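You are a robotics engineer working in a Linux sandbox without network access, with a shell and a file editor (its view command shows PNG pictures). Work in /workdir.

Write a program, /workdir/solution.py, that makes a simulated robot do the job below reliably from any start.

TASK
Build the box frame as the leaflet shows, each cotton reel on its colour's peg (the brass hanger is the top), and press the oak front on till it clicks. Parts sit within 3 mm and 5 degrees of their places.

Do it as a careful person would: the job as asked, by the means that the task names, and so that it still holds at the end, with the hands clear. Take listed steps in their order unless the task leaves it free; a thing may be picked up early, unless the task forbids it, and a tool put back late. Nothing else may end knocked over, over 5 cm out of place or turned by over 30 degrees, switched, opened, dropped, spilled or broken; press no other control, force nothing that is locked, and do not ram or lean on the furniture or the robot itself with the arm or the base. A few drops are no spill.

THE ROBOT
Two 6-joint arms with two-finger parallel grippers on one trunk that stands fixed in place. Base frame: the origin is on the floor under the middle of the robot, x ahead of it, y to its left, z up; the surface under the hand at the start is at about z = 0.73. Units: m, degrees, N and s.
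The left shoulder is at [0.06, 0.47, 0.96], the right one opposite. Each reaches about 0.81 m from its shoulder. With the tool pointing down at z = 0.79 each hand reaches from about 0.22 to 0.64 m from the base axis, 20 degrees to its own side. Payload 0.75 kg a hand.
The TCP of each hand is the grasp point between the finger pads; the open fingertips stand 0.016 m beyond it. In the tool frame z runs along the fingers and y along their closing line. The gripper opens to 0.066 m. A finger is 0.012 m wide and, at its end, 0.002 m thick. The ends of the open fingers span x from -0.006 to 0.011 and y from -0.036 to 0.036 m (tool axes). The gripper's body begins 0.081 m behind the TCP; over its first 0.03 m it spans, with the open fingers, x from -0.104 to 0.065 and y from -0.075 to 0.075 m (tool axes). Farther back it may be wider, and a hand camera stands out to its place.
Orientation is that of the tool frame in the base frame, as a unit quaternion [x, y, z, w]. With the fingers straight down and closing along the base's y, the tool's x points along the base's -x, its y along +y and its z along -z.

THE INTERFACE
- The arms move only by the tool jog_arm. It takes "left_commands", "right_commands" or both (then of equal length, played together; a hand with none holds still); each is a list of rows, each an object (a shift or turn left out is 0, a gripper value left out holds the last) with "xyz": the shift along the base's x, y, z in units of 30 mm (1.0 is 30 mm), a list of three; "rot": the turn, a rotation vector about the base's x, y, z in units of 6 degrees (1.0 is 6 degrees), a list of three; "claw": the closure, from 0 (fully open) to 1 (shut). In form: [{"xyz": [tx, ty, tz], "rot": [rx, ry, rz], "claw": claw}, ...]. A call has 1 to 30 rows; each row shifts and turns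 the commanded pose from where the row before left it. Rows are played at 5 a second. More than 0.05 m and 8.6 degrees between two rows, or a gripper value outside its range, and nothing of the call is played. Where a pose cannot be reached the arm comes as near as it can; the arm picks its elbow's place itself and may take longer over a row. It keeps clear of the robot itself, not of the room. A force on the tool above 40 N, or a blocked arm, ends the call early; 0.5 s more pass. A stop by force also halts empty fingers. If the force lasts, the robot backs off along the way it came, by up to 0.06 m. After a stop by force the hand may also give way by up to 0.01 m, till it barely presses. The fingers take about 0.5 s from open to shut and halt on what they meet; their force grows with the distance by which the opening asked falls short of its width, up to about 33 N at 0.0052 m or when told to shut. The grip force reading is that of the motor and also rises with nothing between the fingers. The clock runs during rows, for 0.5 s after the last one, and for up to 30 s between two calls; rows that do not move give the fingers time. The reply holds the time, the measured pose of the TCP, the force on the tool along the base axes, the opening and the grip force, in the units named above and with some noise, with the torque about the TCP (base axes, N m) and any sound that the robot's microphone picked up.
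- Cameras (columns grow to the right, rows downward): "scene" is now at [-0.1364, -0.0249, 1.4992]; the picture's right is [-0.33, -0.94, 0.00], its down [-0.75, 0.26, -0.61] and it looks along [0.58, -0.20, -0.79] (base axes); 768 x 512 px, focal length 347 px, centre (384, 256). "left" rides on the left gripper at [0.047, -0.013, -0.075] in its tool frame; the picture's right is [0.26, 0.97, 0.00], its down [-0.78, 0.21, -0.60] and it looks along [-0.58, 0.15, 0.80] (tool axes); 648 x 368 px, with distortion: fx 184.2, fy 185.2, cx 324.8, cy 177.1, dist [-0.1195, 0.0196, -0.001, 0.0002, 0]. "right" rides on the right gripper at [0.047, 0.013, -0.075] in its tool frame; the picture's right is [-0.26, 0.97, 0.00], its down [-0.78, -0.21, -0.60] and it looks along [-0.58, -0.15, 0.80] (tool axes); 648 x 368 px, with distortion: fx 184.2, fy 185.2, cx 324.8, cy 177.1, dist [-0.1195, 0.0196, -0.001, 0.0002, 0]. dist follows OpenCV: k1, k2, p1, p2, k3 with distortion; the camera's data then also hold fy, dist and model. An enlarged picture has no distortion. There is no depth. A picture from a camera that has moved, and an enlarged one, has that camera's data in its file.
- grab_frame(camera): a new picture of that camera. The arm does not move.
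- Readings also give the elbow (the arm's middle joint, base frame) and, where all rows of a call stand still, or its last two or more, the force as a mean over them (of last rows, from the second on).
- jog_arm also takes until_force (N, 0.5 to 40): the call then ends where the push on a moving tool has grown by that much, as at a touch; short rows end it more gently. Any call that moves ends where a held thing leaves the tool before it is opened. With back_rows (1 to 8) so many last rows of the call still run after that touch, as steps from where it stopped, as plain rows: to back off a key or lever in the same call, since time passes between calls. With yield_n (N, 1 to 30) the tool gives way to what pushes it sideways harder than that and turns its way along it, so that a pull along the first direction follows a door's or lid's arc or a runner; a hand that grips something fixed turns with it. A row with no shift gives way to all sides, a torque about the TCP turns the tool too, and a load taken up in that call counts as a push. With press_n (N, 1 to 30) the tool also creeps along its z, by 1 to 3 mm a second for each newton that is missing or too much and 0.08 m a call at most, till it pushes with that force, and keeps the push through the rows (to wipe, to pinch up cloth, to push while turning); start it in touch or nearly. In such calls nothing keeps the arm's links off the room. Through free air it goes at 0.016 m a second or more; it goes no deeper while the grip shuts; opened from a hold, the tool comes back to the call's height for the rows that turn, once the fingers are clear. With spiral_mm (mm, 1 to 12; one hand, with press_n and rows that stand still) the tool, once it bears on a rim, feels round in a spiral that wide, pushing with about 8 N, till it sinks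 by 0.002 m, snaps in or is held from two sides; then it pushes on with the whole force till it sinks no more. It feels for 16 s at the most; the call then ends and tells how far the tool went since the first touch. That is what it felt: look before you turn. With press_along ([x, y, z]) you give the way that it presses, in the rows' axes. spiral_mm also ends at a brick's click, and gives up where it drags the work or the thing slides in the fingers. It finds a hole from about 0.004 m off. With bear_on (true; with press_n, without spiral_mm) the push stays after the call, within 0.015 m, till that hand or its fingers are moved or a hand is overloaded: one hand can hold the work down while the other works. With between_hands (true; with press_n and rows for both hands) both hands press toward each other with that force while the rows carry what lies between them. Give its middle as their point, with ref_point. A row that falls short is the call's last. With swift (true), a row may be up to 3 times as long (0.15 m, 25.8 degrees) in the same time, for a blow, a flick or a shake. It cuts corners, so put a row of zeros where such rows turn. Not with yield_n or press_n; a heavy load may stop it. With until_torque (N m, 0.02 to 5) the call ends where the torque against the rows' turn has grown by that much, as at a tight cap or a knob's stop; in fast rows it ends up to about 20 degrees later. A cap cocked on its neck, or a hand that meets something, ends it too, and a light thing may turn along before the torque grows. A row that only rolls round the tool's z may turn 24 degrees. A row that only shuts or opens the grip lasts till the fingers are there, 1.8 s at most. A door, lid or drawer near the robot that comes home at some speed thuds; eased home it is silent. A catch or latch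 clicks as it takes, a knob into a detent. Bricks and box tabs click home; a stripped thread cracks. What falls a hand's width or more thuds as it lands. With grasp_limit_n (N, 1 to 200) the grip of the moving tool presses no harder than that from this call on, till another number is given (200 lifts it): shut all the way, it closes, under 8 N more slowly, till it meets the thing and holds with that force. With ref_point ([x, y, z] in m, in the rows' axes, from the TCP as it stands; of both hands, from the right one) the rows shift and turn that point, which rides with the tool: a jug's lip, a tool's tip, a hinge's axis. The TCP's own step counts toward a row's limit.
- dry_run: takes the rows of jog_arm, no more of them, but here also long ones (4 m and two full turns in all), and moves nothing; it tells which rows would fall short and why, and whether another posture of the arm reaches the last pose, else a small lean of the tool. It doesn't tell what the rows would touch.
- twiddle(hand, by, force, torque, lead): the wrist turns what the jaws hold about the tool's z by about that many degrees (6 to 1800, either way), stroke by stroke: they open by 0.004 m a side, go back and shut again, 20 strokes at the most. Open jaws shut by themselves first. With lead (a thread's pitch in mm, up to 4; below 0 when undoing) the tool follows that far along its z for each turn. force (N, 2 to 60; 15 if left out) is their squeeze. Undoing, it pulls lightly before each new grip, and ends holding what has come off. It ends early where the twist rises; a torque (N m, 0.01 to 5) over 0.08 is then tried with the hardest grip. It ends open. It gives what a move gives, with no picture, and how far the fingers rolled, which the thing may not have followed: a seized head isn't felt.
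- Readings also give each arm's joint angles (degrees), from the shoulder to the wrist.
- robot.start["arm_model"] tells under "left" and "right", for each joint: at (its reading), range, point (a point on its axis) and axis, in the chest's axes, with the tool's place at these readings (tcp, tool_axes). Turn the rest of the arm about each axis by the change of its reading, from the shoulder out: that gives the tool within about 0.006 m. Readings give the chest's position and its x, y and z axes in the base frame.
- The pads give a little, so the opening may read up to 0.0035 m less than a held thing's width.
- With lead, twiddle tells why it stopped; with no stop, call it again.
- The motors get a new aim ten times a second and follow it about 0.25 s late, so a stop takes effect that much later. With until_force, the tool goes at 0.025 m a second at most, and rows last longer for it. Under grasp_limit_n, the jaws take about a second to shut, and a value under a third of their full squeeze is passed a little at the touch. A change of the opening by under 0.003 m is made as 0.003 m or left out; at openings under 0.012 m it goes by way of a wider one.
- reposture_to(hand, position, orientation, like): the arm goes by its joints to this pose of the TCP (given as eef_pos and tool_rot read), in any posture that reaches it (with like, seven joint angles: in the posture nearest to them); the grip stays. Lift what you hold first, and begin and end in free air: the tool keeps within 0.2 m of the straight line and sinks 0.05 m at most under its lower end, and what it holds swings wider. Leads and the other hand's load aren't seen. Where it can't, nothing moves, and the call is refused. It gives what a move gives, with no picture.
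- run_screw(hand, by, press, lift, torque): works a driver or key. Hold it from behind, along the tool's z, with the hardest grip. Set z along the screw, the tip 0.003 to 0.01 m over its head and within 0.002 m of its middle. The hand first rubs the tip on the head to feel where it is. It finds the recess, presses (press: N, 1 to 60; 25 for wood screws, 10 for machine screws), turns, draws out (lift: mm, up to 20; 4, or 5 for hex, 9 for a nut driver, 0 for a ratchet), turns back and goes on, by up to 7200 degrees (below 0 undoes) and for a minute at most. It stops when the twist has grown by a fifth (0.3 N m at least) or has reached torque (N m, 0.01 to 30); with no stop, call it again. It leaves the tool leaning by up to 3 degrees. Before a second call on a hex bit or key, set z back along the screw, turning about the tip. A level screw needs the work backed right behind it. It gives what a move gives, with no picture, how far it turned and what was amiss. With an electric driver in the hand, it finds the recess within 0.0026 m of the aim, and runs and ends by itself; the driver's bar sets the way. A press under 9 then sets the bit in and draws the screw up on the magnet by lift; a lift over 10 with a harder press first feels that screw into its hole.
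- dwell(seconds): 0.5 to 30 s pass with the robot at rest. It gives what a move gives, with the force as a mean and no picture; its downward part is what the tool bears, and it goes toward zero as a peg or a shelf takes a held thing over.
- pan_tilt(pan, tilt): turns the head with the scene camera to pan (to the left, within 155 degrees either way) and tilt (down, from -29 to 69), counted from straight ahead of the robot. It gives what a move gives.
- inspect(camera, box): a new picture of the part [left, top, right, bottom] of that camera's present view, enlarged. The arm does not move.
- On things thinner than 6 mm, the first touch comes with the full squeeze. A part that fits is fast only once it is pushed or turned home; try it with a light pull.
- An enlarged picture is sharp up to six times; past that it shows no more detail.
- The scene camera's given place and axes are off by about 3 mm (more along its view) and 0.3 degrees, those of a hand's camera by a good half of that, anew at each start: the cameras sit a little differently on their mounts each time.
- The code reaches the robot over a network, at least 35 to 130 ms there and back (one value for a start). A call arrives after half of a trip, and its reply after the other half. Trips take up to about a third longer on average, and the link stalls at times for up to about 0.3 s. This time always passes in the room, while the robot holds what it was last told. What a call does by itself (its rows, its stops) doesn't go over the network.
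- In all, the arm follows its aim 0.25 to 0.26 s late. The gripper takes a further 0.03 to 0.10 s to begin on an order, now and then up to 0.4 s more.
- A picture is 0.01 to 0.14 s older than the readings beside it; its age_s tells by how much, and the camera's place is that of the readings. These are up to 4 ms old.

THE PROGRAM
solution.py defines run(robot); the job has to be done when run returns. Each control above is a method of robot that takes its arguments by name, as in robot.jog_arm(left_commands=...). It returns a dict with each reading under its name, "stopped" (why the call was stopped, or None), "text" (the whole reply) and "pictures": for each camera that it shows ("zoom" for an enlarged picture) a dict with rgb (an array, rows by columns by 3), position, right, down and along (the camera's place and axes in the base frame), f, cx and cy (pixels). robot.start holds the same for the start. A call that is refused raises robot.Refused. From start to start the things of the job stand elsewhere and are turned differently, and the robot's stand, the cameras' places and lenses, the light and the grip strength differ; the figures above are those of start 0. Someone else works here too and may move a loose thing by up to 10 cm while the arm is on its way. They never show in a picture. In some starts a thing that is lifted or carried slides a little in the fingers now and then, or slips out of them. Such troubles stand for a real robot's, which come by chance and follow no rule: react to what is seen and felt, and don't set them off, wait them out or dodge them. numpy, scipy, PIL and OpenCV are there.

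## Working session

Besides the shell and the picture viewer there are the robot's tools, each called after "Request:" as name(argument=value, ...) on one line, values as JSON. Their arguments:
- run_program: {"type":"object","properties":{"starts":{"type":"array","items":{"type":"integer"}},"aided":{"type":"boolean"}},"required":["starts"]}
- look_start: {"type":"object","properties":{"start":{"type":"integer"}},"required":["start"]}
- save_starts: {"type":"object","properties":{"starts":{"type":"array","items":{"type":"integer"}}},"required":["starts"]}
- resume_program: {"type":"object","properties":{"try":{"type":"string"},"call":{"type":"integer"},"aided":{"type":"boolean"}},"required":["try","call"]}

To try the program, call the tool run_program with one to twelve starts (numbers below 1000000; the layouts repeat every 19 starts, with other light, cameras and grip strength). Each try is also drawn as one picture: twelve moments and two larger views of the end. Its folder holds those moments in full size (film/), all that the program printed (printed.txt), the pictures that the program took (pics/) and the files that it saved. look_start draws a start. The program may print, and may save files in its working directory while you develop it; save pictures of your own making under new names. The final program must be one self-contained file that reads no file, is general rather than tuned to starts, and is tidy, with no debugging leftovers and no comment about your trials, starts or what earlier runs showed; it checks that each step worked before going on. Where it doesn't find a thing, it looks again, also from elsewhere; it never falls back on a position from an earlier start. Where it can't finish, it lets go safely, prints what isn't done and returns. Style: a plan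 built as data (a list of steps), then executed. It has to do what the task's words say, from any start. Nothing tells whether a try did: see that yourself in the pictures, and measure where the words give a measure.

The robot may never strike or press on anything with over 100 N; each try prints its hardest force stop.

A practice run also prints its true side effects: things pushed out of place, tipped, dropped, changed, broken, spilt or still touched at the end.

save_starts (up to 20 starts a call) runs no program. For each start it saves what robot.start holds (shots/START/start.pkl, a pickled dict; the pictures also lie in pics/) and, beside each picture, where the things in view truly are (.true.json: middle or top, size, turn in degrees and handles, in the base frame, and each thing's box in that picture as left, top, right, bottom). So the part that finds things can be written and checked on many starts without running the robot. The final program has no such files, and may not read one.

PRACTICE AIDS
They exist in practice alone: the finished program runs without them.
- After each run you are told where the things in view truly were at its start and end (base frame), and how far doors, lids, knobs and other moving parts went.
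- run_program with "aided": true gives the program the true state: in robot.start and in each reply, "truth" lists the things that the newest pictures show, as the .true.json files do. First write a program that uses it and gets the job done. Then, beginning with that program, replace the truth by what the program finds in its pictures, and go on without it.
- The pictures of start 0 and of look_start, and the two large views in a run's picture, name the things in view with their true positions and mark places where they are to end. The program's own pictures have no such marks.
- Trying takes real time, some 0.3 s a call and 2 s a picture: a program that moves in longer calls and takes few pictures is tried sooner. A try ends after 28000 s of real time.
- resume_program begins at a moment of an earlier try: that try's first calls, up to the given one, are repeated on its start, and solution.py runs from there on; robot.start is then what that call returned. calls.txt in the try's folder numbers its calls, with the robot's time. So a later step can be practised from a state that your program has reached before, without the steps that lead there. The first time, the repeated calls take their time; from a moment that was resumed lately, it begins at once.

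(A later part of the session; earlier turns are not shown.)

```bash
cd /workdir && cat dev/j_planner.py dev/k_worker.py dev/m_plan.py
```

```text
# ---------------------------------------------------------------- choosing grasps and routes

Hold = namedtuple("Hold", "cost arm grasp choice")    # choice: the index of the pose that the thing has then
REACH_IN, LET_GO = 14 * MM, 6 * MM                    # how much wider than a thing the fingers open
MEETING_POINTS = [(0.36, 0.0, 0.93), (0.33, -0.09, 0.95), (0.33, 0.09, 0.95), (0.43, 0.0, 0.95)]


def strain(q):
    """What it costs to work in a posture: a stretched arm or a straight or twisted wrist is unsteady."""
    q = q / DEG
    return (max(0, 55 - q[2]) / 13) ** 2 + (max(0, 40 - q[4], q[4] - 108) / 15) ** 2 + (q[3] / 70) ** 2 \
        + (max(0, abs(q[5]) - 140) / 15) ** 2 + (max(0, q[1] - 62) / 4) ** 2


class Planner:
    def __init__(self, bench):
        self.bench = bench

    def obstacles(self, *but):
        things = [t for t in self.bench.things if t.known and t not in but and t.carrier not in self.bench.arms]
        return [(t.kind.hull, t.T) for t in things] + [(TABLE_TOP, np.eye(4)), (TRUNK, np.eye(4))]

    def outfit(self, arm, posture=None):
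        """The hand, the forearm and what the hand holds."""
        bodies = arm.bodies(posture)[:2]
        return bodies + [(t.kind.hull, bodies[0][1] @ t.local) for t in self.bench.things if t.carrier is arm]

    def room(self, arm, posture, scene):
        return min(clearance(apply(T, body.probes), scene) for body, T in self.outfit(arm, posture))

    def route(self, arm, goal):
        """Postures that lead to the goal, well clear of everything."""
        other, start, rng = self.bench.other(arm), arm.posture, np.random.default_rng(0)
        scene = self.obstacles() + self.outfit(other) + other.bodies()[2:]
        ends = [(q, self.room(arm, q, scene)) for q in (start, goal)]

        def is_clear(path, margin):
            samples = [a + (b - a) * share for a, b in zip(path, path[1:])
                       for share in np.linspace(1, 0, 2 + int(norm(b - a) / (3 * DEG)))[:-1]]
            return all(self.room(arm, q, scene) > min(margin, *(gap - 2 * MM + 0.03 * norm(q - end) for end, gap in ends))
                       for q in rng.permutation(samples))

        def raised(q, height):
            slopes = jacobian(arm.side, q) * np.repeat([1, 0.15], 3)[:, None]
            return q + np.linalg.solve(slopes.T @ slopes + 1e-4 * np.eye(6), slopes[2] * height)

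        for attempt in range(400):
            height = (0, 0.03, 0.06, 0.1, 0.15)[attempt % 5]
            a, b = raised(start, height), raised(goal, height)
            swerve = rng.normal(size=6) * [1, 0.6, 1, 0.3, 0.6, 0.3] * min(attempt // 5 * 2, 25) * DEG
            shares = np.sort(rng.random((2, 6)), 0) if attempt >= 5 else ()
            path = [start, a, *(a + (b - a) * share + swerve for share in shares), b, goal]
            if all(arm.suits(q, 0) for q in path[1:-1]) or attempt == 0:
                if is_clear(path, 0.025 if attempt < 200 else 0.012):
                    return path[1:] if attempt else [goal]
        raise Trouble(f"no free way for the {arm.side} arm")

    def stance(self, arm, tool, width, scene):
        """What it costs to have the tool at a pose; infinite where it can't be."""
        posture = arm.posture_for(tool)
        if posture is None or arm.posture_for(shift(z=0.05) @ tool) is None:
            return np.inf
        probes = hand_body(round(width / MM)).probes
        near = probes[:, 2] > -34 * MM
        body = clearance(apply(tool, probes[~near]), scene)
        tips = clearance(apply(tool, probes[near]), scene) if body > 7 * MM else 0
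        if tips < 0.5 * MM:
            return np.inf
        return strain(posture) + (max(0, 6 - tips / MM) / 3) ** 2 + (max(0, 25 - body / MM) / 9) ** 2

    def holds(self, arm, thing, poses, spare, grasps=None):
        """The ways, cheapest first, in which an arm can hold a thing that lies at one of the poses."""
        scene, costs, found = self.obstacles(thing), {}, []
        for g in grasps or thing.kind.grasps:
            options = []
            for T in poses:
                tool = T @ g.tool
                key = (tool.round(3) + 0.0).tobytes()
                if key not in costs:
                    costs[key] = self.stance(arm, tool, g.width + spare, scene) if tool[2, 2] < -0.5 else np.inf
                options.append(costs[key])
            if min(options) < np.inf:
                found.append(Hold(min(options), arm, g, int(np.argmin(options))))
        return sorted(found, key=lambda hold: hold.cost + hold.grasp.cost)

    def escort(self, arm, thing, poses, grasps=None):
        """The cheapest hold with which an arm can go along with a thing through all the poses, or None."""
        scene = self.obstacles(thing)
        holds = [Hold(g.cost + max(self.stance(arm, T @ g.tool, g.width + LET_GO, scene) for T in poses), arm, g, 0)
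                 for g in grasps or thing.kind.grasps if all(arm.posture_for(T @ g.tool) is not None for T in poses)]
        return min((hold for hold in holds if hold.cost < np.inf), key=lambda hold: hold.cost, default=None)

    def meeting(self, thing, give, take):
        """The cheapest (cost, pose of the thing) for passing it from one hold to another."""
        scene, options = self.obstacles(thing), []
        for point, heading, pitch in itertools.product(MEETING_POINTS, headings(20), (0, -20, 20)):
            T = shift(*point) @ heading @ turn(y=pitch * DEG)
            postures = [hold.arm.posture_for(T @ hold.grasp.tool @ shift(z=z)) for z in (0, -0.05) for hold in (give, take)]
            if all(q is not None for q in postures):
                options.append((sum(map(strain, postures)) / 2 + abs(pitch) / 50, T, postures))
        for cost, T, postures in sorted(options, key=lambda option: option[0])[:8]:
            giver = self.outfit(give.arm, postures[0])[:2]
            if (min(self.room(hold.arm, q, scene) for hold, q in zip((give, take), postures)) > 0.025
                    and clearance(apply(T, thing.kind.hull.probes), scene) > 0.025
                    and self.room(take.arm, postures[1], giver[1:]) > 0.025):
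                return cost, T
        return np.inf, None

    def pairs(self, gives, takes):
        """Pairs of holds, cheapest first, in which the two hands keep apart."""
        ways = unit(np.array([way for way in itertools.product((-6, -3, 0, 3, 6), (-3, 0, 3), range(-4, 5)) if any(way)]))

        def reaches(holds, ways):
            corners = hand_body(30).corners
            corners = np.vstack([corners, corners - 0.04 * UP])
            return np.float32([(apply(hold.grasp.tool, corners) @ ways.T).max(0) for hold in holds])

        taken = reaches(takes, -ways)
        gaps = np.array([-(given + taken).min(1) for given in reaches(gives, ways)]) / MM
        costs = np.add.outer([h.cost + 0.4 * h.grasp.cost for h in gives], [h.cost + h.grasp.cost for h in takes])
        costs = np.where(gaps > 12, costs + (np.maximum(0, 30 - gaps) / 12) ** 2, np.inf)
        order = zip(*np.unravel_index(np.argsort(costs, axis=None)[:3000], costs.shape))
        return [(costs[i, j], gives[i], takes[j]) for i, j in order if costs[i, j] < np.inf]

    def transfer(self, thing, seats):
        """The cheapest way to bring a thing to one of its seats: (first hold, meeting pose or None, last hold)."""
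        arms = self.bench.arms
        picks = {arm: self.holds(arm, thing, [thing.T], REACH_IN) for arm in arms}
        places = {arm: self.holds(arm, thing, seats, LET_GO) for arm in arms}
        ways = [(np.inf, None)]
        for arm in arms:
            ends = {id(hold.grasp): hold for hold in places[arm]}
            ways += [(pick.cost + pick.grasp.cost + ends[id(pick.grasp)].cost, pick, None, ends[id(pick.grasp)])
                     for pick in picks[arm] if id(pick.grasp) in ends]
        for giver, taker in (arms, arms[::-1]):
            pairs = self.pairs(picks[giver], places[taker]) if picks[giver] and places[taker] else []
            for cost, give, take in pairs[:8] + pairs[8:400:20] + pairs[400::200]:
                if cost + 3 < min(way[0] for way in ways):
                    more, T = self.meeting(thing, give, take)
                    ways.append((cost + 2.5 + more, give, T, take))
        cost, *way = min(ways, key=lambda way: way[0])
        if cost == np.inf:
            raise Trouble(f"no grasp brings the {thing.name} to its place")
        return way


# ---------------------------------------------------------------- the work

REST = {"left": (0.3, 0.48, 1.08), "right": (0.3, -0.48, 1.08)}


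def pointing_down(point, heading=0.0):
    return pose(point, (0, 0, heading)) @ turn(y=np.pi)


class Worker:
    def __init__(self, robot):
        self.bench = Bench(robot)
        self.planner = Planner(self.bench)

    def travel(self, arm, T, opening=None):
        end = arm.reach(T)
        start = arm.run_up(end)
        arm.follow([*self.planner.route(arm, start), *np.linspace(start, end, 3)], opening=opening)

    def rest(self, *arms):
        for arm in arms:
            if norm(arm.T[:3, 3] - REST[arm.side]) > 0.05:
                self.travel(arm, pointing_down(REST[arm.side]))

    def look(self, camera, *things, fingers=None):
        """Take a picture and learn from it; tells for each thing whether it was seen about where it should be."""
        bench = self.bench
        for arm in bench.arms:
            arm.drift()
        if camera is bench.head:
            size = norm(things[0].kind.body.high - things[0].kind.body.low)
            view = View(camera.enlarge_at(things[0].T[:3, 3] + 0.02 * UP, size + 0.1))
        else:
            view = View(camera.enlarge(HAND_VIEW))
        if fingers:
            bench.observe_fingers(fingers, camera, view)
        return [bench.observe(camera, view, thing, bench.doubt(thing)) for thing in things]

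    def survey(self, steps):
        bench = self.bench
        self.rest(*bench.arms)
        bench.aim_head()
        charts = bench.charts()
        bench.find_wall(charts[0])
        parts = [bench.add(step.name, step.kind) for step in steps]
        strips = [part for part in parts if not part.kind.rests]
        for strip, y in zip(strips, RACK_SLOTS):
            strip.put(shift(0, y * MM, 6 * MM + strip.kind.body.high[2]), loose((2, 0.4, 0.2), (0.5, 0.1, 0.3)), bench.rack)
            strip.known = True
        for thing in [bench.back, bench.rack] + [part for part in parts[::-1] if part not in strips]:
            if not bench.find(thing, charts):
                print("not found:", thing.name)
        bench.find(bench.leaflet, bench.charts(0.75, 1.3))

    def calibrate(self, arm, thing):
        """Learn the arm's errors by looking at a big thing from a few sides."""
        toward = (thing.T[:3, 3] - SHOULDER[arm.side]) * [1, 1, 0]
        point = thing.T[:3, 3] - unit(toward) * max(0.04, norm(toward) - 0.5) + 0.15 * UP
        for turned in (0, -60, 60):
            self.travel(arm, pointing_down(point, np.arctan2(toward[1], toward[0]) + turned * DEG))
            self.look(arm.camera, thing, fingers=arm)

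    def approach(self, arm, thing, g, back_off):
        """Bring the open fingers round a thing; back_off(d) shifts a pose d metres out along the way in."""
        def goal(distance):
            return back_off(thing.T @ g.tool, distance)

        self.travel(arm, goal(0.05), g.width + REACH_IN)
        holder = [thing.carrier] if isinstance(thing.carrier, Thing) else []
        for within in (2 * MM, 1.2 * MM):
            if not any(self.look(arm.camera, *holder, thing, fingers=arm)):
                raise Lost(thing)
            arm.settle(goal(0.025), within)
        arm.slide(goal(0), 0.006)
        if not arm.is_at(goal(0), 1.5 * MM) or arm.T[2, 3] > goal(1.5 * MM)[2, 3]:
            arm.slide(goal(0), 0.003)

    def close_on(self, arm, thing, g):
        arm.grip(0)
        if not g.width - 4.5 * MM < arm.width < g.width + 3 * MM:
            raise Trouble(f"the fingers did not close properly on the {thing.name}")

    def take_over(self, arm, thing, g):
        """The thing now rides in this hand, centred and squared by the fingers."""
        thing.pass_to(arm)
        local = thing.local
        if len(thing.kind.twins) > 2:
            across = unit(np.cross(local[:3, 2], np.cross([0, 1, 0], local[:3, 2])))
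        else:
            across = local[:3, :3] @ g.tool[:3, 1]
        tip = shift(*FINGERTIP - 6 * MM * UP)
        local = tip @ pose(turn=np.cross(across, [0, 1, 0])) @ inv(tip) @ local
        thing.local = shift(y=-local[1, 3]) @ local
        axes = self.bench.grip_axes(thing)
        rows = np.zeros((6, len(self.bench.belief.spread)))
        rows[:, thing.slot] = axes @ np.diag([1, 0, 1, 0, 1, 0]) @ np.linalg.inv(axes)
        self.bench.belief.recast(thing.slot, rows, axes @ loose((0.7, 0.25, 0.7), (1.5, 1.0, 0.3)))

    def pick(self, thing, hold):
        arm = hold.arm
        self.approach(arm, thing, hold.grasp, lambda T, d: shift(z=d) @ T)
        self.close_on(arm, thing, hold.grasp)
        self.take_over(arm, thing, hold.grasp)
        arm.slide(shift(z=0.055) @ arm.T, 0.007)

    def hand_over(self, thing, give, T, take):
        giver, taker = give.arm, take.arm
        self.travel(giver, T @ inv(thing.local))
        self.look(self.bench.head, thing)
        self.look(giver.camera, thing)
        self.approach(taker, thing, take.grasp, lambda T, d: T @ shift(z=-d))
        self.close_on(taker, thing, take.grasp)
        self.take_over(taker, thing, take.grasp)
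        giver.grip(give.grasp.width + 20 * MM)
        giver.slide(giver.T @ shift(z=-0.05))
        self.rest(giver)

    def lower(self, arm, goal):
        """Go straight down to a pose in short steps. Returns the height that is left when something stops it."""
        lag = 0
        while True:
            gap = arm.T[2, 3] - goal[2, 3]
            if gap < -0.5 * MM or lag > (2 * MM if gap < 0.8 * MM else 7 * MM):
                return gap
            step = min(9 * MM - lag, gap + 3 * MM)
            arm.slide(shift(z=-step) @ arm.T, 3 * MM)
            lag = max(0, lag + step - (gap - arm.T[2, 3] + goal[2, 3]) - 0.3 * MM)

    def let_go(self, arm, thing):
        """Open as wide as there is room for."""
        scene = self.planner.obstacles(thing)

        def room(spare):
            return min(spare / 2, clearance(apply(arm.T, hand_body(round((arm.width + spare) / MM)).probes), scene) + MM)

        arm.grip(max(arm.width + max(np.arange(6, 21, 2) * MM, key=room), 12.5 * MM))

    def place(self, thing, seat, entry):
        bench, arm = self.bench, thing.carrier

        def goal(height):
            return bench.back.T @ shift(z=height) @ seat @ inv(thing.local)

        self.travel(arm, goal(max(entry + 0.02, 0.045)))
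        self.look(bench.head, bench.back, thing)
        if not self.look(arm.camera, bench.back, thing)[0]:
            raise Lost(bench.back)
        for attempt in range(4):
            arm.settle(goal(entry + 5 * MM), 2 * MM)
            self.look(bench.head, bench.back, thing)
            self.look(arm.camera, bench.back, thing)
            arm.settle(goal(entry + 4 * MM))
            if self.lower(arm, goal(0)) < 2.5 * MM:
                break
            arm.slide(shift(z=0.02) @ arm.T, 0.007)
            bench.back.blur(flat(1, 0.4, bench.back.T))
            thing.blur(bench.doubt(thing) / 3)
        else:
            raise Trouble(f"the {thing.name} does not go in")
        self.let_go(arm, thing)
        thing.put(seat, loose(0.4, 0.3), bench.back)
        bench.back.blur(flat(1, 0.4, bench.back.T))
        arm.slide(shift(z=0.06) @ arm.T, 0.007)

    def fit(self, thing, step):
        seats = [step.seat @ twin for twin in thing.kind.twins]
        first, meeting, last = self.planner.transfer(thing, [self.bench.back.T @ seat for seat in seats])
        self.rest(self.bench.other(first.arm))
        self.pick(thing, first)
        if meeting is not None:
            self.hand_over(thing, first, meeting, last)
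        self.place(thing, seats[last.choice], step.entry)


# ---------------------------------------------------------------- the plan, as the leaflet has it

Step = namedtuple("Step", "action name kind seat entry")    # entry: the height over its seat where a part first fits in


def seat_at(x, y, z, heading=0):
    """A place in the back's frame (mm, degrees)."""
    return pose(np.array([x, y, z]) * MM, (0, 0, heading * DEG))


PLAN = [
    *[Step("fit", f"{colour} reel", reel_kind(colour), seat_at(x, y, 34), 18 * MM)
      for colour, (x, y) in zip(REEL_COLOURS, PEGS)],
    Step("fit", "top lining", LONG_LINING, seat_at(0, 84, 31), 10 * MM),
    Step("fit", "bottom lining", LONG_LINING, seat_at(0, -84, 31), 10 * MM),
    Step("fit", "left lining", SHORT_LINING, seat_at(-99, 0, 31, 90), 42 * MM),
    Step("fit", "right lining", SHORT_LINING, seat_at(99, 0, 31, 90), 42 * MM),
    Step("fit", "upper long divider", LONG_DIVIDER, seat_at(0, 27.5, 36), 32 * MM),
    Step("fit", "lower long divider", LONG_DIVIDER, seat_at(0, -27.5, 36), 32 * MM),
    Step("fit", "left short divider", SHORT_DIVIDER, seat_at(-32.5, 0, 36, 90), 32 * MM),
    Step("fit", "right short divider", SHORT_DIVIDER, seat_at(32.5, 0, 36, 90), 32 * MM),
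    Step("cover", "oak front", FRONT, seat_at(0, 0, 10), 42 * MM),
]
```

```bash
cd /workdir && cat dev/b_solids.py dev/c_shapes.py dev/d_vision.py dev/e_finder.py
```

```text
# ---------------------------------------------------------------- bodies made of convex solids

COLOURS = {
    "table": (150, 142, 130), "wall": (88, 102, 108), "paper": (255, 250, 240), "robot": (52, 50, 48),
    "board": (120, 89, 57), "beech": (208, 158, 102), "felt": (176, 166, 142), "brass": (140, 106, 32),
    "paint": (230, 226, 212), "walnut": (100, 64, 44), "birch": (205, 168, 102), "oak": (185, 136, 70),
    "rack": (125, 105, 73), "hole": (55, 40, 25), "red": (178, 55, 46), "orange": (240, 133, 48),
    "yellow": (248, 212, 56), "green": (72, 139, 61), "blue": (68, 98, 187), "purple": (132, 76, 165),
    "pink": (246, 154, 182), "black": (58, 55, 52), "white": (245, 240, 232), "shaded felt": (80, 74, 62),
}
REEL_COLOURS = ("red", "orange", "yellow", "green", "blue", "purple", "pink", "black", "white")


class Solid:
    """The convex hull of some points, in one material."""

    def __init__(self, points, material):
        self.points, self.material = np.array(points, float), material
        hull = ConvexHull(self.points)
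        _, first, face = np.unique(np.round(hull.equations * [1e3, 1e3, 1e3, 1e4] + 0.123), axis=0,
                                   return_index=True, return_inverse=True)
        face = face.ravel()
        self.planes = hull.equations[first]
        self.edges = np.array([(*np.delete(corners, k), face[i], face[j]) for i, corners in enumerate(hull.simplices)
                               for k, j in enumerate(hull.neighbors[i]) if i < j and face[i] != face[j]])
        self.low, self.high = self.points.min(0), self.points.max(0)


class Body:
    """A rigid thing, with points along its edges to match against pictures."""

    def __init__(self, parts, spacing=3 * MM):
        self.parts, self.solids = parts, [Solid(*part) for part in parts]
        self.corners = np.vstack([s.points for s in self.solids])
        self.low, self.high = self.corners.min(0), self.corners.max(0)
        ends, shares, normals, lengths, first = [], [], [], [], 0
        for s in self.solids:
            for a, b, f, g in s.edges:
                length = norm(s.points[a] - s.points[b])
                count = max(1, round(length / spacing))
                shares += list((np.arange(count) + 0.5) / count)
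                ends += [(first + a, first + b)] * count
                normals += [s.planes[[f, g], :3]] * count
                lengths += [length / count] * count
            first += len(s.points)
        self.ends, self.shares = np.array(ends), np.array(shares)[:, None]
        self.normals, self.lengths = np.array(normals), np.array(lengths)
        a, b = self.corners[self.ends.T]
        self.points, self.tangents = a + self.shares * (b - a), unit(b - a)
        self.probes = np.vstack([self.corners, self.points])

    def gap(self, points, far):
        """How near the points come to the body (below 0: inside it); far if they keep at least that far off."""
        points = points[((points > self.low - far) & (points < self.high + far)).all(1)]
        if not len(points):
            return far
        return min(far, *((points @ s.planes[:, :3].T + s.planes[:, 3]).max(1).min() for s in self.solids))


def clearance(points, scene, far=0.03):
    """The least gap between some points and a list of (body, pose)."""
    low, high, least = points.min(0), points.max(0), far
    for body, T in scene:
        middle, half = apply(T, (body.low + body.high) / 2), np.abs(T[:3, :3]) @ (body.high - body.low) / 2 + far
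        if (middle - half < high).all() and (middle + half > low).all():
            least = min(least, body.gap((points - T[:3, 3]) @ T[:3, :3], far))
    return least


def meets_box(origin, slope, low, high):
    a, b = (low - origin) * slope, (high - origin) * slope
    return np.maximum(np.minimum(a, b).max(1), 0) <= np.maximum(a, b).min(1)


def cast(eye, rays, scene):
    """Follow rays into a list of (body, pose) on the table: distance, expected log colour, index (-1: table)."""
    depth = np.where(rays[:, 2] < -1e-6, (TABLE - 0.02 - eye[2]) / np.minimum(rays[:, 2], -1e-6), 1e3)
    colour = np.tile(np.log(COLOURS["table"]), (len(rays), 1))
    owner = np.full(len(rays), -1)
    for index, (body, T) in enumerate(scene):
        origin, ways = apply(inv(T), eye), rays @ T[:3, :3]
        slope = 1 / np.where(np.abs(ways) < 1e-12, 1e-12, ways)
        near = np.flatnonzero(meets_box(origin, slope, body.low, body.high))
        slope = slope[near]
        for solid in body.solids if len(near) else ():
            ids = near[meets_box(origin, slope, solid.low, solid.high)]
            if not len(ids):
                continue
            rate = ways[ids] @ solid.planes[:, :3].T
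            t = -(solid.planes[:, :3] @ origin + solid.planes[:, 3]) / np.where(rate == 0, 1e-12, rate)
            entries = np.where(rate < 0, t, -np.inf)
            entry = entries.max(1)
            hit = (entry > 0) & (entry < np.where(rate >= 0, t, np.inf).min(1)) & (entry < depth[ids])
            upward = solid.planes[entries[hit].argmax(1), :3] @ T[2, :3]
            ids = ids[hit]
            depth[ids], owner[ids] = entry[hit], index
            colour[ids] = np.log(COLOURS[solid.material]) + 0.42 * (upward[:, None] - 1)
    return depth, colour, owner


def block(x0, x1, y0, y1, z0, z1):
    return list(itertools.product((x0, x1), (y0, y1), (z0, z1)))


def slabs(*layers):
    """The corners of centred rectangles, each given as (half x, half y, z)."""
    return [(i * x, j * y, z) for x, y, z in layers for i in (-1, 1) for j in (-1, 1)]


def lathe(rings, x=0.0, y=0.0, count=24):
    """The corners of circles about one upright axis, each given as (radius, z)."""
    grow = 1 + (np.pi / count) ** 2 / 3
    return [(x + grow * r * np.cos(a), y + grow * r * np.sin(a), z)
            for r, z in rings for a in np.arange(count) * 2 * np.pi / count]


def moulding(half_x, half_y, profile):
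    """The four mitred sides of a rectangular frame; the profile is (outward from the half sizes, z)."""
    return ([[(i * (half_x + d), j * (half_y + d), z) for d, z in profile for j in (-1, 1)] for i in (-1, 1)]
            + [[(i * (half_x + d), j * (half_y + d), z) for d, z in profile for i in (-1, 1)] for j in (-1, 1)])


def millimetres(parts):
    return [(np.array(points, float) * MM, material) for points, material in parts]


# ---------------------------------------------------------------- the kit, its rack, the room and the hands (mm)

PEGS = [(x, y) for y in (55, 0, -55) for x in (-65, 0, 65)]


def back_shape():
    """The origin is under the middle of the board; x runs along it and y toward the hanger."""
    rim = moulding(100, 85, [(3.2, 10), (3.2, 18.3), (7.8, 18.3), (7.8, 10)])
    pegs = [lathe([(2.95, 20), (2.95, 35.8), (1.7, 38)], x, y, 16) for x, y in PEGS]
    return millimetres([(slabs((122, 106.8, 2.7), (122, 106.8, 9.8)), "board"),
                        (slabs((94.5, 79.5, 10), (94.5, 79.5, 19), (93.5, 78.5, 20)), "felt"),
                        (lathe([(14.7, 2), (14.7, 3.2)], 0, 121.5, 16) + block(-22.3, 22.3, 106, 107, 2, 3.2), "brass")]
                       + [(points, "oak") for points in rim] + [(points, "beech") for points in pegs])


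def strip_shape(material, thickness, middles, ends):
    """A strip along x about its centre, from the right halves of its middle pieces and its right end pieces."""
    outlines = [half + [(-x, z) for x, z in half] for half in middles]
    outlines += [[(side * x, z) for x, z in piece] for piece in ends for side in (-1, 1)]
    return millimetres([([(x, side * thickness / 2, z) for x, z in outline for side in (-1, 1)], material)
                        for outline in outlines])


def lining_shape(end, notch):
    return strip_shape("paint", 8, [[(end, 7), (end, -20.6), (end - 1.5, -21)],
                                    [(notch - 2.8, 7), (notch - 2.8, 17.3), (notch - 4.2, 21)]],
                       [[(notch + 2.8, 7), (notch + 2.8, 17.3), (notch + 4.2, 21), (end, 21), (end, 7)]])


def long_divider_shape():
    return strip_shape("walnut", 5, [[(94.25, -0.2), (94.25, -13.2), (92.45, -16)],
                                     [(29.5, -0.2), (29.5, 13), (28.15, 16)]],
                       [[(35.5, -0.2), (35.5, 13), (36.85, 16), (94.25, 16), (94.25, -0.2)],
                        [(94.25, 16), (103, 16), (103, 3.4), (94.25, 3.4)]])


def short_divider_shape():
    return strip_shape("birch", 5, [[(79.25, 0.2), (79.25, 16)], [(24.5, 0.2), (24.5, -13), (23.15, -16)]],
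                       [[(30.5, 0.2), (30.5, -13), (31.85, -16), (77.45, -16), (79.25, -13), (79.25, 0.2)],
                        [(79.25, 16), (88, 16), (88, 3.4), (79.25, 3.4)]])


def reel_shape(colour):
    return millimetres([(lathe([(13, -13.9), (13, -10)]), "beech"), (lathe([(13, 10), (13, 13.9)]), "beech"),
                        (lathe([(12.15, -10), (12.15, 10)]), colour),
                        (lathe([(11.05, -13.95), (11.05, 13.95)]), colour),
                        (lathe([(3.75, -14), (3.75, 14)], count=12), "hole")])


def front_shape():
    walls = moulding(122, 107, [(0, 0), (0, 46.5), (-12.2, 46.5), (-12.2, 0)])
    rim = moulding(122, 107, [(0, 46.5), (0, 54), (-21.8, 54), (-24, 51.8), (-24, 46.5)])
    return millimetres([(points, "oak") for points in walls + rim])


RACK_SLOTS = (np.arange(8) - 3.5) * 36


def rack_shape():
    gaps = np.repeat([4.7, 3.2], 4)
    teeth = [block(x - 5.5, x + 5.5, a, b, 6, 15.5) for x in (-55, 55)
             for a, b in zip([-142, *(RACK_SLOTS + gaps)], [*(RACK_SLOTS - gaps), 140.5])]
    return millimetres([(points, "rack") for points in [block(-65, 65, -142, 140.5, 0, 6)] + teeth])


def leaflet_shape():
    """The sheet, then its title and figures. The origin is the middle of its foot; it leans back toward +x."""
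    figures = [block(-0.5, 0, y - 32, y + 32, z - 28, z + 28) for y in (-135, 0, 135) for z in (45, 212)]
    parts = [(block(0, 3, -210, 210, 0, 300), "paper"), (block(-0.5, 0, -190, 195, 268, 288), "table")]
    return moved(millimetres(parts + [(points, "rack") for points in figures]), turn(y=30 * DEG))


def moved(parts, T):
    return [(apply(T, points), material) for points, material in parts]


def finger_shape(width):
    """In the tool's frame, at this opening."""
    tip = [(x, y, 15.9) for x in (-2.06, 7.82) for y in (0, 1.76)]
    root = [(-21.8, 5.4, -40), (24, 5.4, -40), (-21.8, 26, -40), (19, 26, -40)]
    return millimetres([([(x, side * (width / MM / 2 + y), z) for x, y, z in tip + root], "robot") for side in (-1, 1)])


@lru_cache(None)
def hand_body(opening):
    """The hand at an opening in whole mm, with its two cameras."""
    knuckle = [(x, y, z) for x, z in ((21, -33), (31, -48), (27, -66), (-20, -33), (-27, -66)) for y in (5, 30)]
    knuckles = [[(x, side * (opening / 2 + y), z) for x, y, z in knuckle] for side in (-1, 1)]
    blocks = [block(-30, 32, -78, 78, -115, -66), block(30, 65, -32, 32, -115, -78),
              block(-104, -30, -26, 26, -145, -82), block(-45, 45, -45, 45, -230, -115)]
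    return Body(finger_shape(opening * MM) + millimetres([(points, "robot") for points in knuckles + blocks]), 8 * MM)


def blocks_body(material, *sizes, spacing=10 * MM):
    return Body(millimetres([(block(*size), material) for size in sizes]), spacing)


LINK = blocks_body("robot", (-35, 35, -40, 40, -25, 310), spacing=30 * MM)
TABLE_TOP = blocks_body("table", (-500, 2000, -2000, 2000, 600, 730), spacing=9)
TRUNK = blocks_body("robot", (-400, 167, -600, 600, 700, 835), (-40, 135, -560, -380, 835, 1000),
                    (-40, 135, 380, 560, 835, 1000), spacing=9)
WALL = blocks_body("wall", (-300, 1000, -300, 0, 0, 900))


# ---------------------------------------------------------------- pictures, and fitting bodies to their edges

def camera_pose(picture):
    u, _, vt = np.linalg.svd(np.column_stack([picture["right"], picture["down"], picture["along"]]))
    T = shift(*picture["position"])
    T[:3, :3] = u @ vt
    return T


class View:
    """A picture with the pose that its camera is believed to have."""

    def __init__(self, picture, T=None):
        self.T = camera_pose(picture) if T is None else T
        self.rgb = cv2.GaussianBlur(np.asarray(picture["rgb"], np.float32), (0, 0), 0.6)
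        self.size = np.array(self.rgb.shape[1::-1])
        self.focal = np.array([picture["f"], picture.get("fy", picture["f"])])
        self.centre = np.array([picture["cx"], picture["cy"]]) - 0.5
        self.lens = np.array(picture.get("dist", np.zeros(5)), float)

    @property
    def eye(self):
        return self.T[:3, 3]

    def distort(self, xy):
        k1, k2, p1, p2, k3 = self.lens
        x, y = xy[..., 0], xy[..., 1]
        r = x * x + y * y
        return np.stack([x * k + 2 * p1 * x * y + p2 * (r + 2 * x * x),
                         y * k + p1 * (r + 2 * y * y) + 2 * p2 * x * y], -1)

    def project(self, points):
        p = apply(inv(self.T), points)
        return self.distort(p[..., :2] / np.maximum(p[..., 2:], 1e-3)) * self.focal + self.centre

    def rays(self, pixels):
        seen = xy = (np.asarray(pixels) - self.centre) / self.focal
        for _ in range(25 if self.lens.any() else 0):
            xy = xy + 0.8 * (seen - self.distort(xy))
        return unit(np.concatenate([xy, np.ones_like(xy[..., :1])], -1)) @ self.T[:3, :3].T

    def on_plane(self, pixels, z):
        rays = self.rays(pixels)
        return self.eye + rays * (z - self.eye[2]) / rays[..., 2:]

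    def shows(self, pixels, margin=3):
        return ((pixels > margin) & (pixels < self.size - 1 - margin)).all(-1)

    def sample(self, pixels):
        return cv2.remap(self.rgb, np.float32(np.clip(pixels, -9, 9999)), None, cv2.INTER_CUBIC,
                         borderMode=cv2.BORDER_REPLICATE)


# Brightness counts for less than hue, since shadows change it.
WEIGH_COLOUR = np.array([[1 / 3, 1 / 3, 1 / 3], [1.1, 0, -1.1], [0.9, -1.8, 0.9]]).T


class Edges:
    """The edge points of a body that a view should show, and how well the picture answers beside each."""
    PITCH = 0.5

    def __init__(self, view, body, T, others, reach, most=900):
        points, R = apply(T, body.points), T[:3, :3]
        facing = np.einsum("nkj,nj->nk", body.normals, unit(view.eye - points) @ R) > 0.0
        sharp = (body.normals[:, 0] * body.normals[:, 1]).sum(1) < 0.85
        ids = np.flatnonzero(facing.any(1) & (sharp | ~facing.all(1)) & view.shows(view.project(points), 4))
        ids = ids[::1 + len(ids) // (4 * most)]
        points = points[ids]
        at = view.project(points)
        along = view.project(points + 1e-5 * body.tangents[ids] @ R.T) - at
        span = norm(along) * 1e5 * body.lengths[ids]
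        across = unit(along)[:, ::-1] * [1, -1]
        beside = [view.rays(at + offset * across) for offset in (0.3, -0.3, 1.5, -1.5, 6, -6)]
        depth, colour, owner = cast(view.eye, np.vstack([unit(points - view.eye), *beside]), [(body, T), *others])
        depth, owner, colour = depth.reshape(7, -1), owner.reshape(7, -1), (colour @ WEIGH_COLOUR).reshape(7, -1, 3)
        distance = norm(points - view.eye)
        close, wide, widest = colour[1::2] - colour[2::2]
        hidden = (depth[0] < distance - 0.3 * MM) | ((owner > 0) & (depth < distance - 2 * MM))[:5].any(0)
        strength = (wide * wide).sum(1)
        keep = np.flatnonzero(~hidden & (norm(close) > 0.2) & (norm(wide) > 0.2) & (span > 0.7)
                              & ((close * wide).sum(1) > 0.45 * strength) & (np.abs((widest * wide).sum(1)) < 1.7 * strength)
                              & ((widest * wide).sum(1) > -0.3 * strength))
        keep = keep[np.unique(np.linspace(0, len(keep) - 1, min(most, len(keep))).astype(int))]
        self.ids, self.points, self.at, self.across = ids[keep], points[keep], at[keep], across[keep]
        self.contrast = wide[keep]
        self.weight = np.clip(span[keep] / 4, 0, 1) * np.clip(norm(self.contrast) / 0.6, 0, 1)
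        self.reach, self.view = reach, view
        moves = np.stack([((view.project(self.points + 1e-5 * e) - self.at) * self.across).sum(1) * 1e5
                          for e in np.eye(3)], 1)
        self.slopes = np.hstack([moves, np.cross(self.points - T[:3, 3], moves)])
        self.answer = self.read_profiles() if len(keep) else np.zeros((0, 4 * reach + 1))

    def read_profiles(self):
        """The change of colour across each edge, as a share of the expected one, at offsets within reach."""
        offsets = np.arange(-self.reach - 1, self.reach + 1.01, self.PITCH)
        line = self.at[:, None] + offsets[:, None] * self.across[:, None]
        beside = (self.across[:, ::-1] * [-1, 1])[:, None]
        rgb = sum(self.view.sample(line + k * beside) for k in (-1, 0, 1)) / 3
        self.colours = rgb
        change = (rgb[:, 4:] - rgb[:, :-4]) / (gaussian_filter1d(rgb, 12, axis=1)[:, 2:-2] + 6) @ WEIGH_COLOUR
        ahead = np.einsum("nsc,nc->ns", change, unit(self.contrast))
        aside = np.sqrt(np.maximum((change ** 2).sum(2) - ahead ** 2, 0))
        return (ahead - 0.3 * aside) / (0.6 * np.clip(norm(self.contrast), 0.3, 1.5))[:, None]

    def nearest(self, window):
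        """For each point the offset of the best edge near it, and how strong that is (0: none)."""
        r = self.answer
        offsets = (np.arange(1, r.shape[1] - 1) * self.PITCH) - self.reach
        peak = (r[:, 1:-1] >= r[:, :-2]) & (r[:, 1:-1] > r[:, 2:]) & (r[:, 1:-1] > 0.2) & (np.abs(offsets) <= window)
        merit = np.where(peak, np.minimum(r[:, 1:-1], 1.2) * np.exp(-(offsets / window) ** 2), 0)
        rows, k = np.arange(len(r)), merit.argmax(1)
        a, b, c = r[rows, k], r[rows, k + 1], r[rows, k + 2]
        fine = np.clip(0.5 * (a - c) / np.minimum(a - 2 * b + c, -1e-6), -0.5, 0.5)
        return offsets[k] + fine * self.PITCH, np.where(merit[rows, k] > 0, np.clip(b / 0.6, 0, 1), 0)

    def search(self, freedom, rng):
        """The likeliest step, in units of the columns of freedom, by a narrowing random search."""
        pick = rng.permutation(len(self.at))[:300]
        slopes, weight, answer = self.slopes[pick] @ freedom, self.weight[pick], np.clip(self.answer[pick], 0, 0.7)
        answer[:, [0, -1]] = 0
        count = freedom.shape[1]
        stiffness = slopes.T @ slopes / len(pick)
        steps = np.vstack([np.zeros(count), rng.normal(size=(900, count))])
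        for blur in np.geomspace(max(self.reach / 7, 1), 0.7, 6):
            soft = gaussian_filter1d(maximum_filter1d(answer, 1 + 2 * int(blur), axis=1), blur / self.PITCH, axis=1)
            jitter = np.linalg.cholesky(np.linalg.inv(stiffness / (0.7 * blur) ** 2 + 5 * np.eye(count)))
            for _ in range(2):
                k = np.clip(np.rint((steps @ slopes.T + self.reach) / self.PITCH), 0, soft.shape[1] - 1).astype(int)
                merit = soft[np.arange(len(pick)), k] @ weight / weight.sum() - 0.003 * (steps ** 2).sum(1)
                best = steps[np.argsort(-merit)[:25]]
                steps = np.vstack([best, np.repeat(best, 12, 0) + rng.normal(size=(300, count)) @ jitter.T])
        return best[0]


SLACK = 0.45 * MM


class Fit:
    """A body's pose in a view, sought near a guess. The columns of freedom are the guess's likely errors."""

    def __init__(self, view, body, guess, freedom, others=()):
        self.T, self.match, self.count, self.spread = guess, 0.0, 0.0, freedom @ freedom.T
        rng = np.random.default_rng(0)
        step = np.zeros(freedom.shape[1])
        edges = Edges(view, body, guess, others, 4, 300)
        if len(edges.at) < 8:
            return
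        reach = int(np.clip(2.5 * np.percentile(norm(edges.slopes @ freedom), 80), 4, 70))
        for share in (1, 0.3) if reach > 15 else (1,):
            edges = Edges(view, body, self.T, others, max(4, int(reach * share)), 300)
            if len(edges.at) < 8:
                return
            step += share * edges.search(share * freedom, rng)
            self.T = nudged(guess, freedom @ step)
        slack = np.clip(SLACK * np.median(norm(edges.slopes[:, :3])), 1.2, 2.5)
        for window in (2.5 * slack, 1.7 * slack):
            self.edges = edges = Edges(view, body, self.T, others, int(window + 2))
            if len(edges.at) < 8:
                return
            offset, strength = edges.nearest(window)
            slopes, more = edges.slopes @ freedom, np.zeros_like(step)
            for scale in window * np.array([0.5, 0.35, 0.25, 0.2, 0.2]):
                weight = edges.weight * strength / (1 + ((offset - slopes @ more) / scale) ** 2)
                stiffness = slopes.T @ (slopes * weight[:, None]) + np.eye(len(step))
                more = np.linalg.solve(stiffness, slopes.T @ (weight * offset) - step)
            step += more
            self.T = nudged(guess, freedom @ step)
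        self.miss = offset - slopes @ more
        self.good = (strength > 0) & (np.abs(self.miss) < slack)
        self.count = edges.weight @ self.good
        bearings = np.arange(12) * 15 * DEG
        facing = edges.weight[:, None] * (edges.across @ [np.cos(bearings), np.sin(bearings)]) ** 4
        overall = self.count / edges.weight.sum()
        self.match = (overall + ((self.good @ facing + 6 * overall) / (facing.sum(0) + 6)).min()) / 2
        self.spread = freedom @ np.linalg.inv(stiffness) @ freedom.T


def loose(shifts, turns, T=None):
    """Freedom for a Fit: errors along and about the base's axes or those of T, in mm and degrees."""
    R = np.eye(3) if T is None else T[:3, :3]
    return np.kron(np.eye(2), R) * np.r_[np.ones(3) * shifts * MM, np.ones(3) * turns * DEG]


# ---------------------------------------------------------------- finding bodies on the table by their colours

CHART_WIDTH = 0.36


def tints(log_colours):
    """Colours as points whose distance tells how unlike they are, whatever the shade."""
    return np.log(np.exp(log_colours) + 25) @ (WEIGH_COLOUR * [2.2, 3.4, 3.4])


class Chart(View):
    """A view of the table around a point, its colours balanced on the table top."""

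    def __init__(self, picture, T, middle):
        super().__init__(picture, T)
        self.middle = np.array(middle, float)
        at = self.project(self.middle + grid(0.2, 0.3, 0.01))
        seen = np.log(np.maximum(self.sample(at[self.shows(at)][None])[0], 1))
        plain = np.median(seen, 0)
        for _ in range(4):
            plain = np.median(seen[np.argsort(norm((seen - plain) @ WEIGH_COLOUR))[:len(seen) // 3]], 0)
        self.tints = np.float32(tints(np.log(np.maximum(self.rgb, 1)) - plain + np.log(COLOURS["table"])))

    def swatch(self, body, T, others=(), most=120):
        """Points on and around the body, the tints expected there, and their weights."""
        at = self.project(apply(T, body.corners))
        low, size = at.min(0), np.ptp(at, axis=0)
        pitch = np.sqrt(size.prod()) / 40
        u, v = (np.arange(a - 7 * pitch, a + b + 7 * pitch, pitch) for a, b in zip(low, size))
        rays = self.rays(np.stack(np.meshgrid(u, v), -1).reshape(-1, 2))
        depth, colour, owner = cast(self.eye, rays, [(body, T)] + list(others))
        near = cv2.dilate(np.uint8(owner == 0).reshape(len(v), -1), np.ones((9, 9))).ravel() > 0
        depth = np.where(owner < 0, (TABLE - self.eye[2]) / rays[:, 2], depth)
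        rng = np.random.default_rng(0)
        inside = rng.permutation(np.flatnonzero(owner == 0))[:most * 2 // 3]
        around = rng.permutation(np.flatnonzero(near & (owner != 0)))[:most // 3]
        ids = np.r_[inside, around]
        weight = np.repeat([0.7 / max(len(inside), 1), 0.3 / max(len(around), 1)], [len(inside), len(around)])
        return self.eye + rays[ids] * depth[ids, None], np.float32(tints(colour[ids])), np.float32(weight)

    def likeness(self, swatch, offsets=np.zeros((1, 3))):
        """How well (1 at best) the swatch suits the picture when it is shifted by each offset."""
        points, expected, weight = swatch
        p = np.float32(apply(inv(self.T), points))[None] + np.float32(offsets @ self.T[:3, :3])[:, None]
        at = p[..., :2] / p[..., 2:] * np.float32(self.focal) + np.float32(self.centre)
        seen = cv2.remap(self.tints, at, None, cv2.INTER_NEAREST).transpose(0, 2, 1)
        overall = 0.4 * norm(seen @ weight - weight @ expected) ** 2 + 1e-3
        seen, expected = seen - (seen @ weight)[..., None], (expected - weight @ expected).T
        return 2 * ((seen * expected) @ weight).sum(1) / (((seen ** 2 + expected ** 2) @ weight).sum(1) + overall)

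    def bears(self, swatch, material):
        """Whether the picture has a material's colour where the swatch has it."""
        points, expected, _ = swatch
        own = norm((expected - tints(np.log(COLOURS[material]))) * [0.6, 1, 1]) < 0.55
        if not own.any():
            return False
        seen = cv2.remap(self.tints, np.float32(self.project(points[own]))[None], None, cv2.INTER_LINEAR)[0]
        rivals = tints(np.log([COLOURS[name] for name in (material, "table", *REEL_COLOURS)]))
        unlike = norm((rivals[0] + np.median(seen - expected[own], 0) - rivals) * [0.7, 1, 1])
        return unlike[0] < min(1.6, unlike.min() + 0.3)

    def candidates(self, body, rests, others, count):
        """The likeliest (likeness, pose) in the chart; rests are the ways that the body may lie at the origin."""
        offsets = grid(0.3, CHART_WIDTH / 4, np.clip(norm(body.high - body.low) / 40, 3 * MM, 12 * MM))
        found = []
        for side in (-1, 1):
            poses = [shift(self.middle[0], self.middle[1] + side * CHART_WIDTH / 4) @ rest for rest in rests]
            scores = np.array([self.likeness(self.swatch(body, T), offsets) for T in poses])
            for other, T in others:
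                inside = apply(inv(T), poses[0][:3, 3] + offsets)[:, :2]
                scores[:, ((inside > other.low[:2]) & (inside < other.high[:2])).all(1)] = -1
            for _ in range(count):
                k, g = np.unravel_index(scores.argmax(), scores.shape)
                found.append((scores[k, g], shift(*offsets[g]) @ poses[k]))
                scores[:, norm(offsets - offsets[g]) < 0.02] = -1
        return found


def grid(half_x, half_y, pitch):
    x, y = np.meshgrid(np.arange(-half_x, half_x + 1e-6, pitch), np.arange(-half_y, half_y + 1e-6, pitch))
    return np.column_stack([x.ravel(), y.ravel(), np.zeros(x.size)])
```

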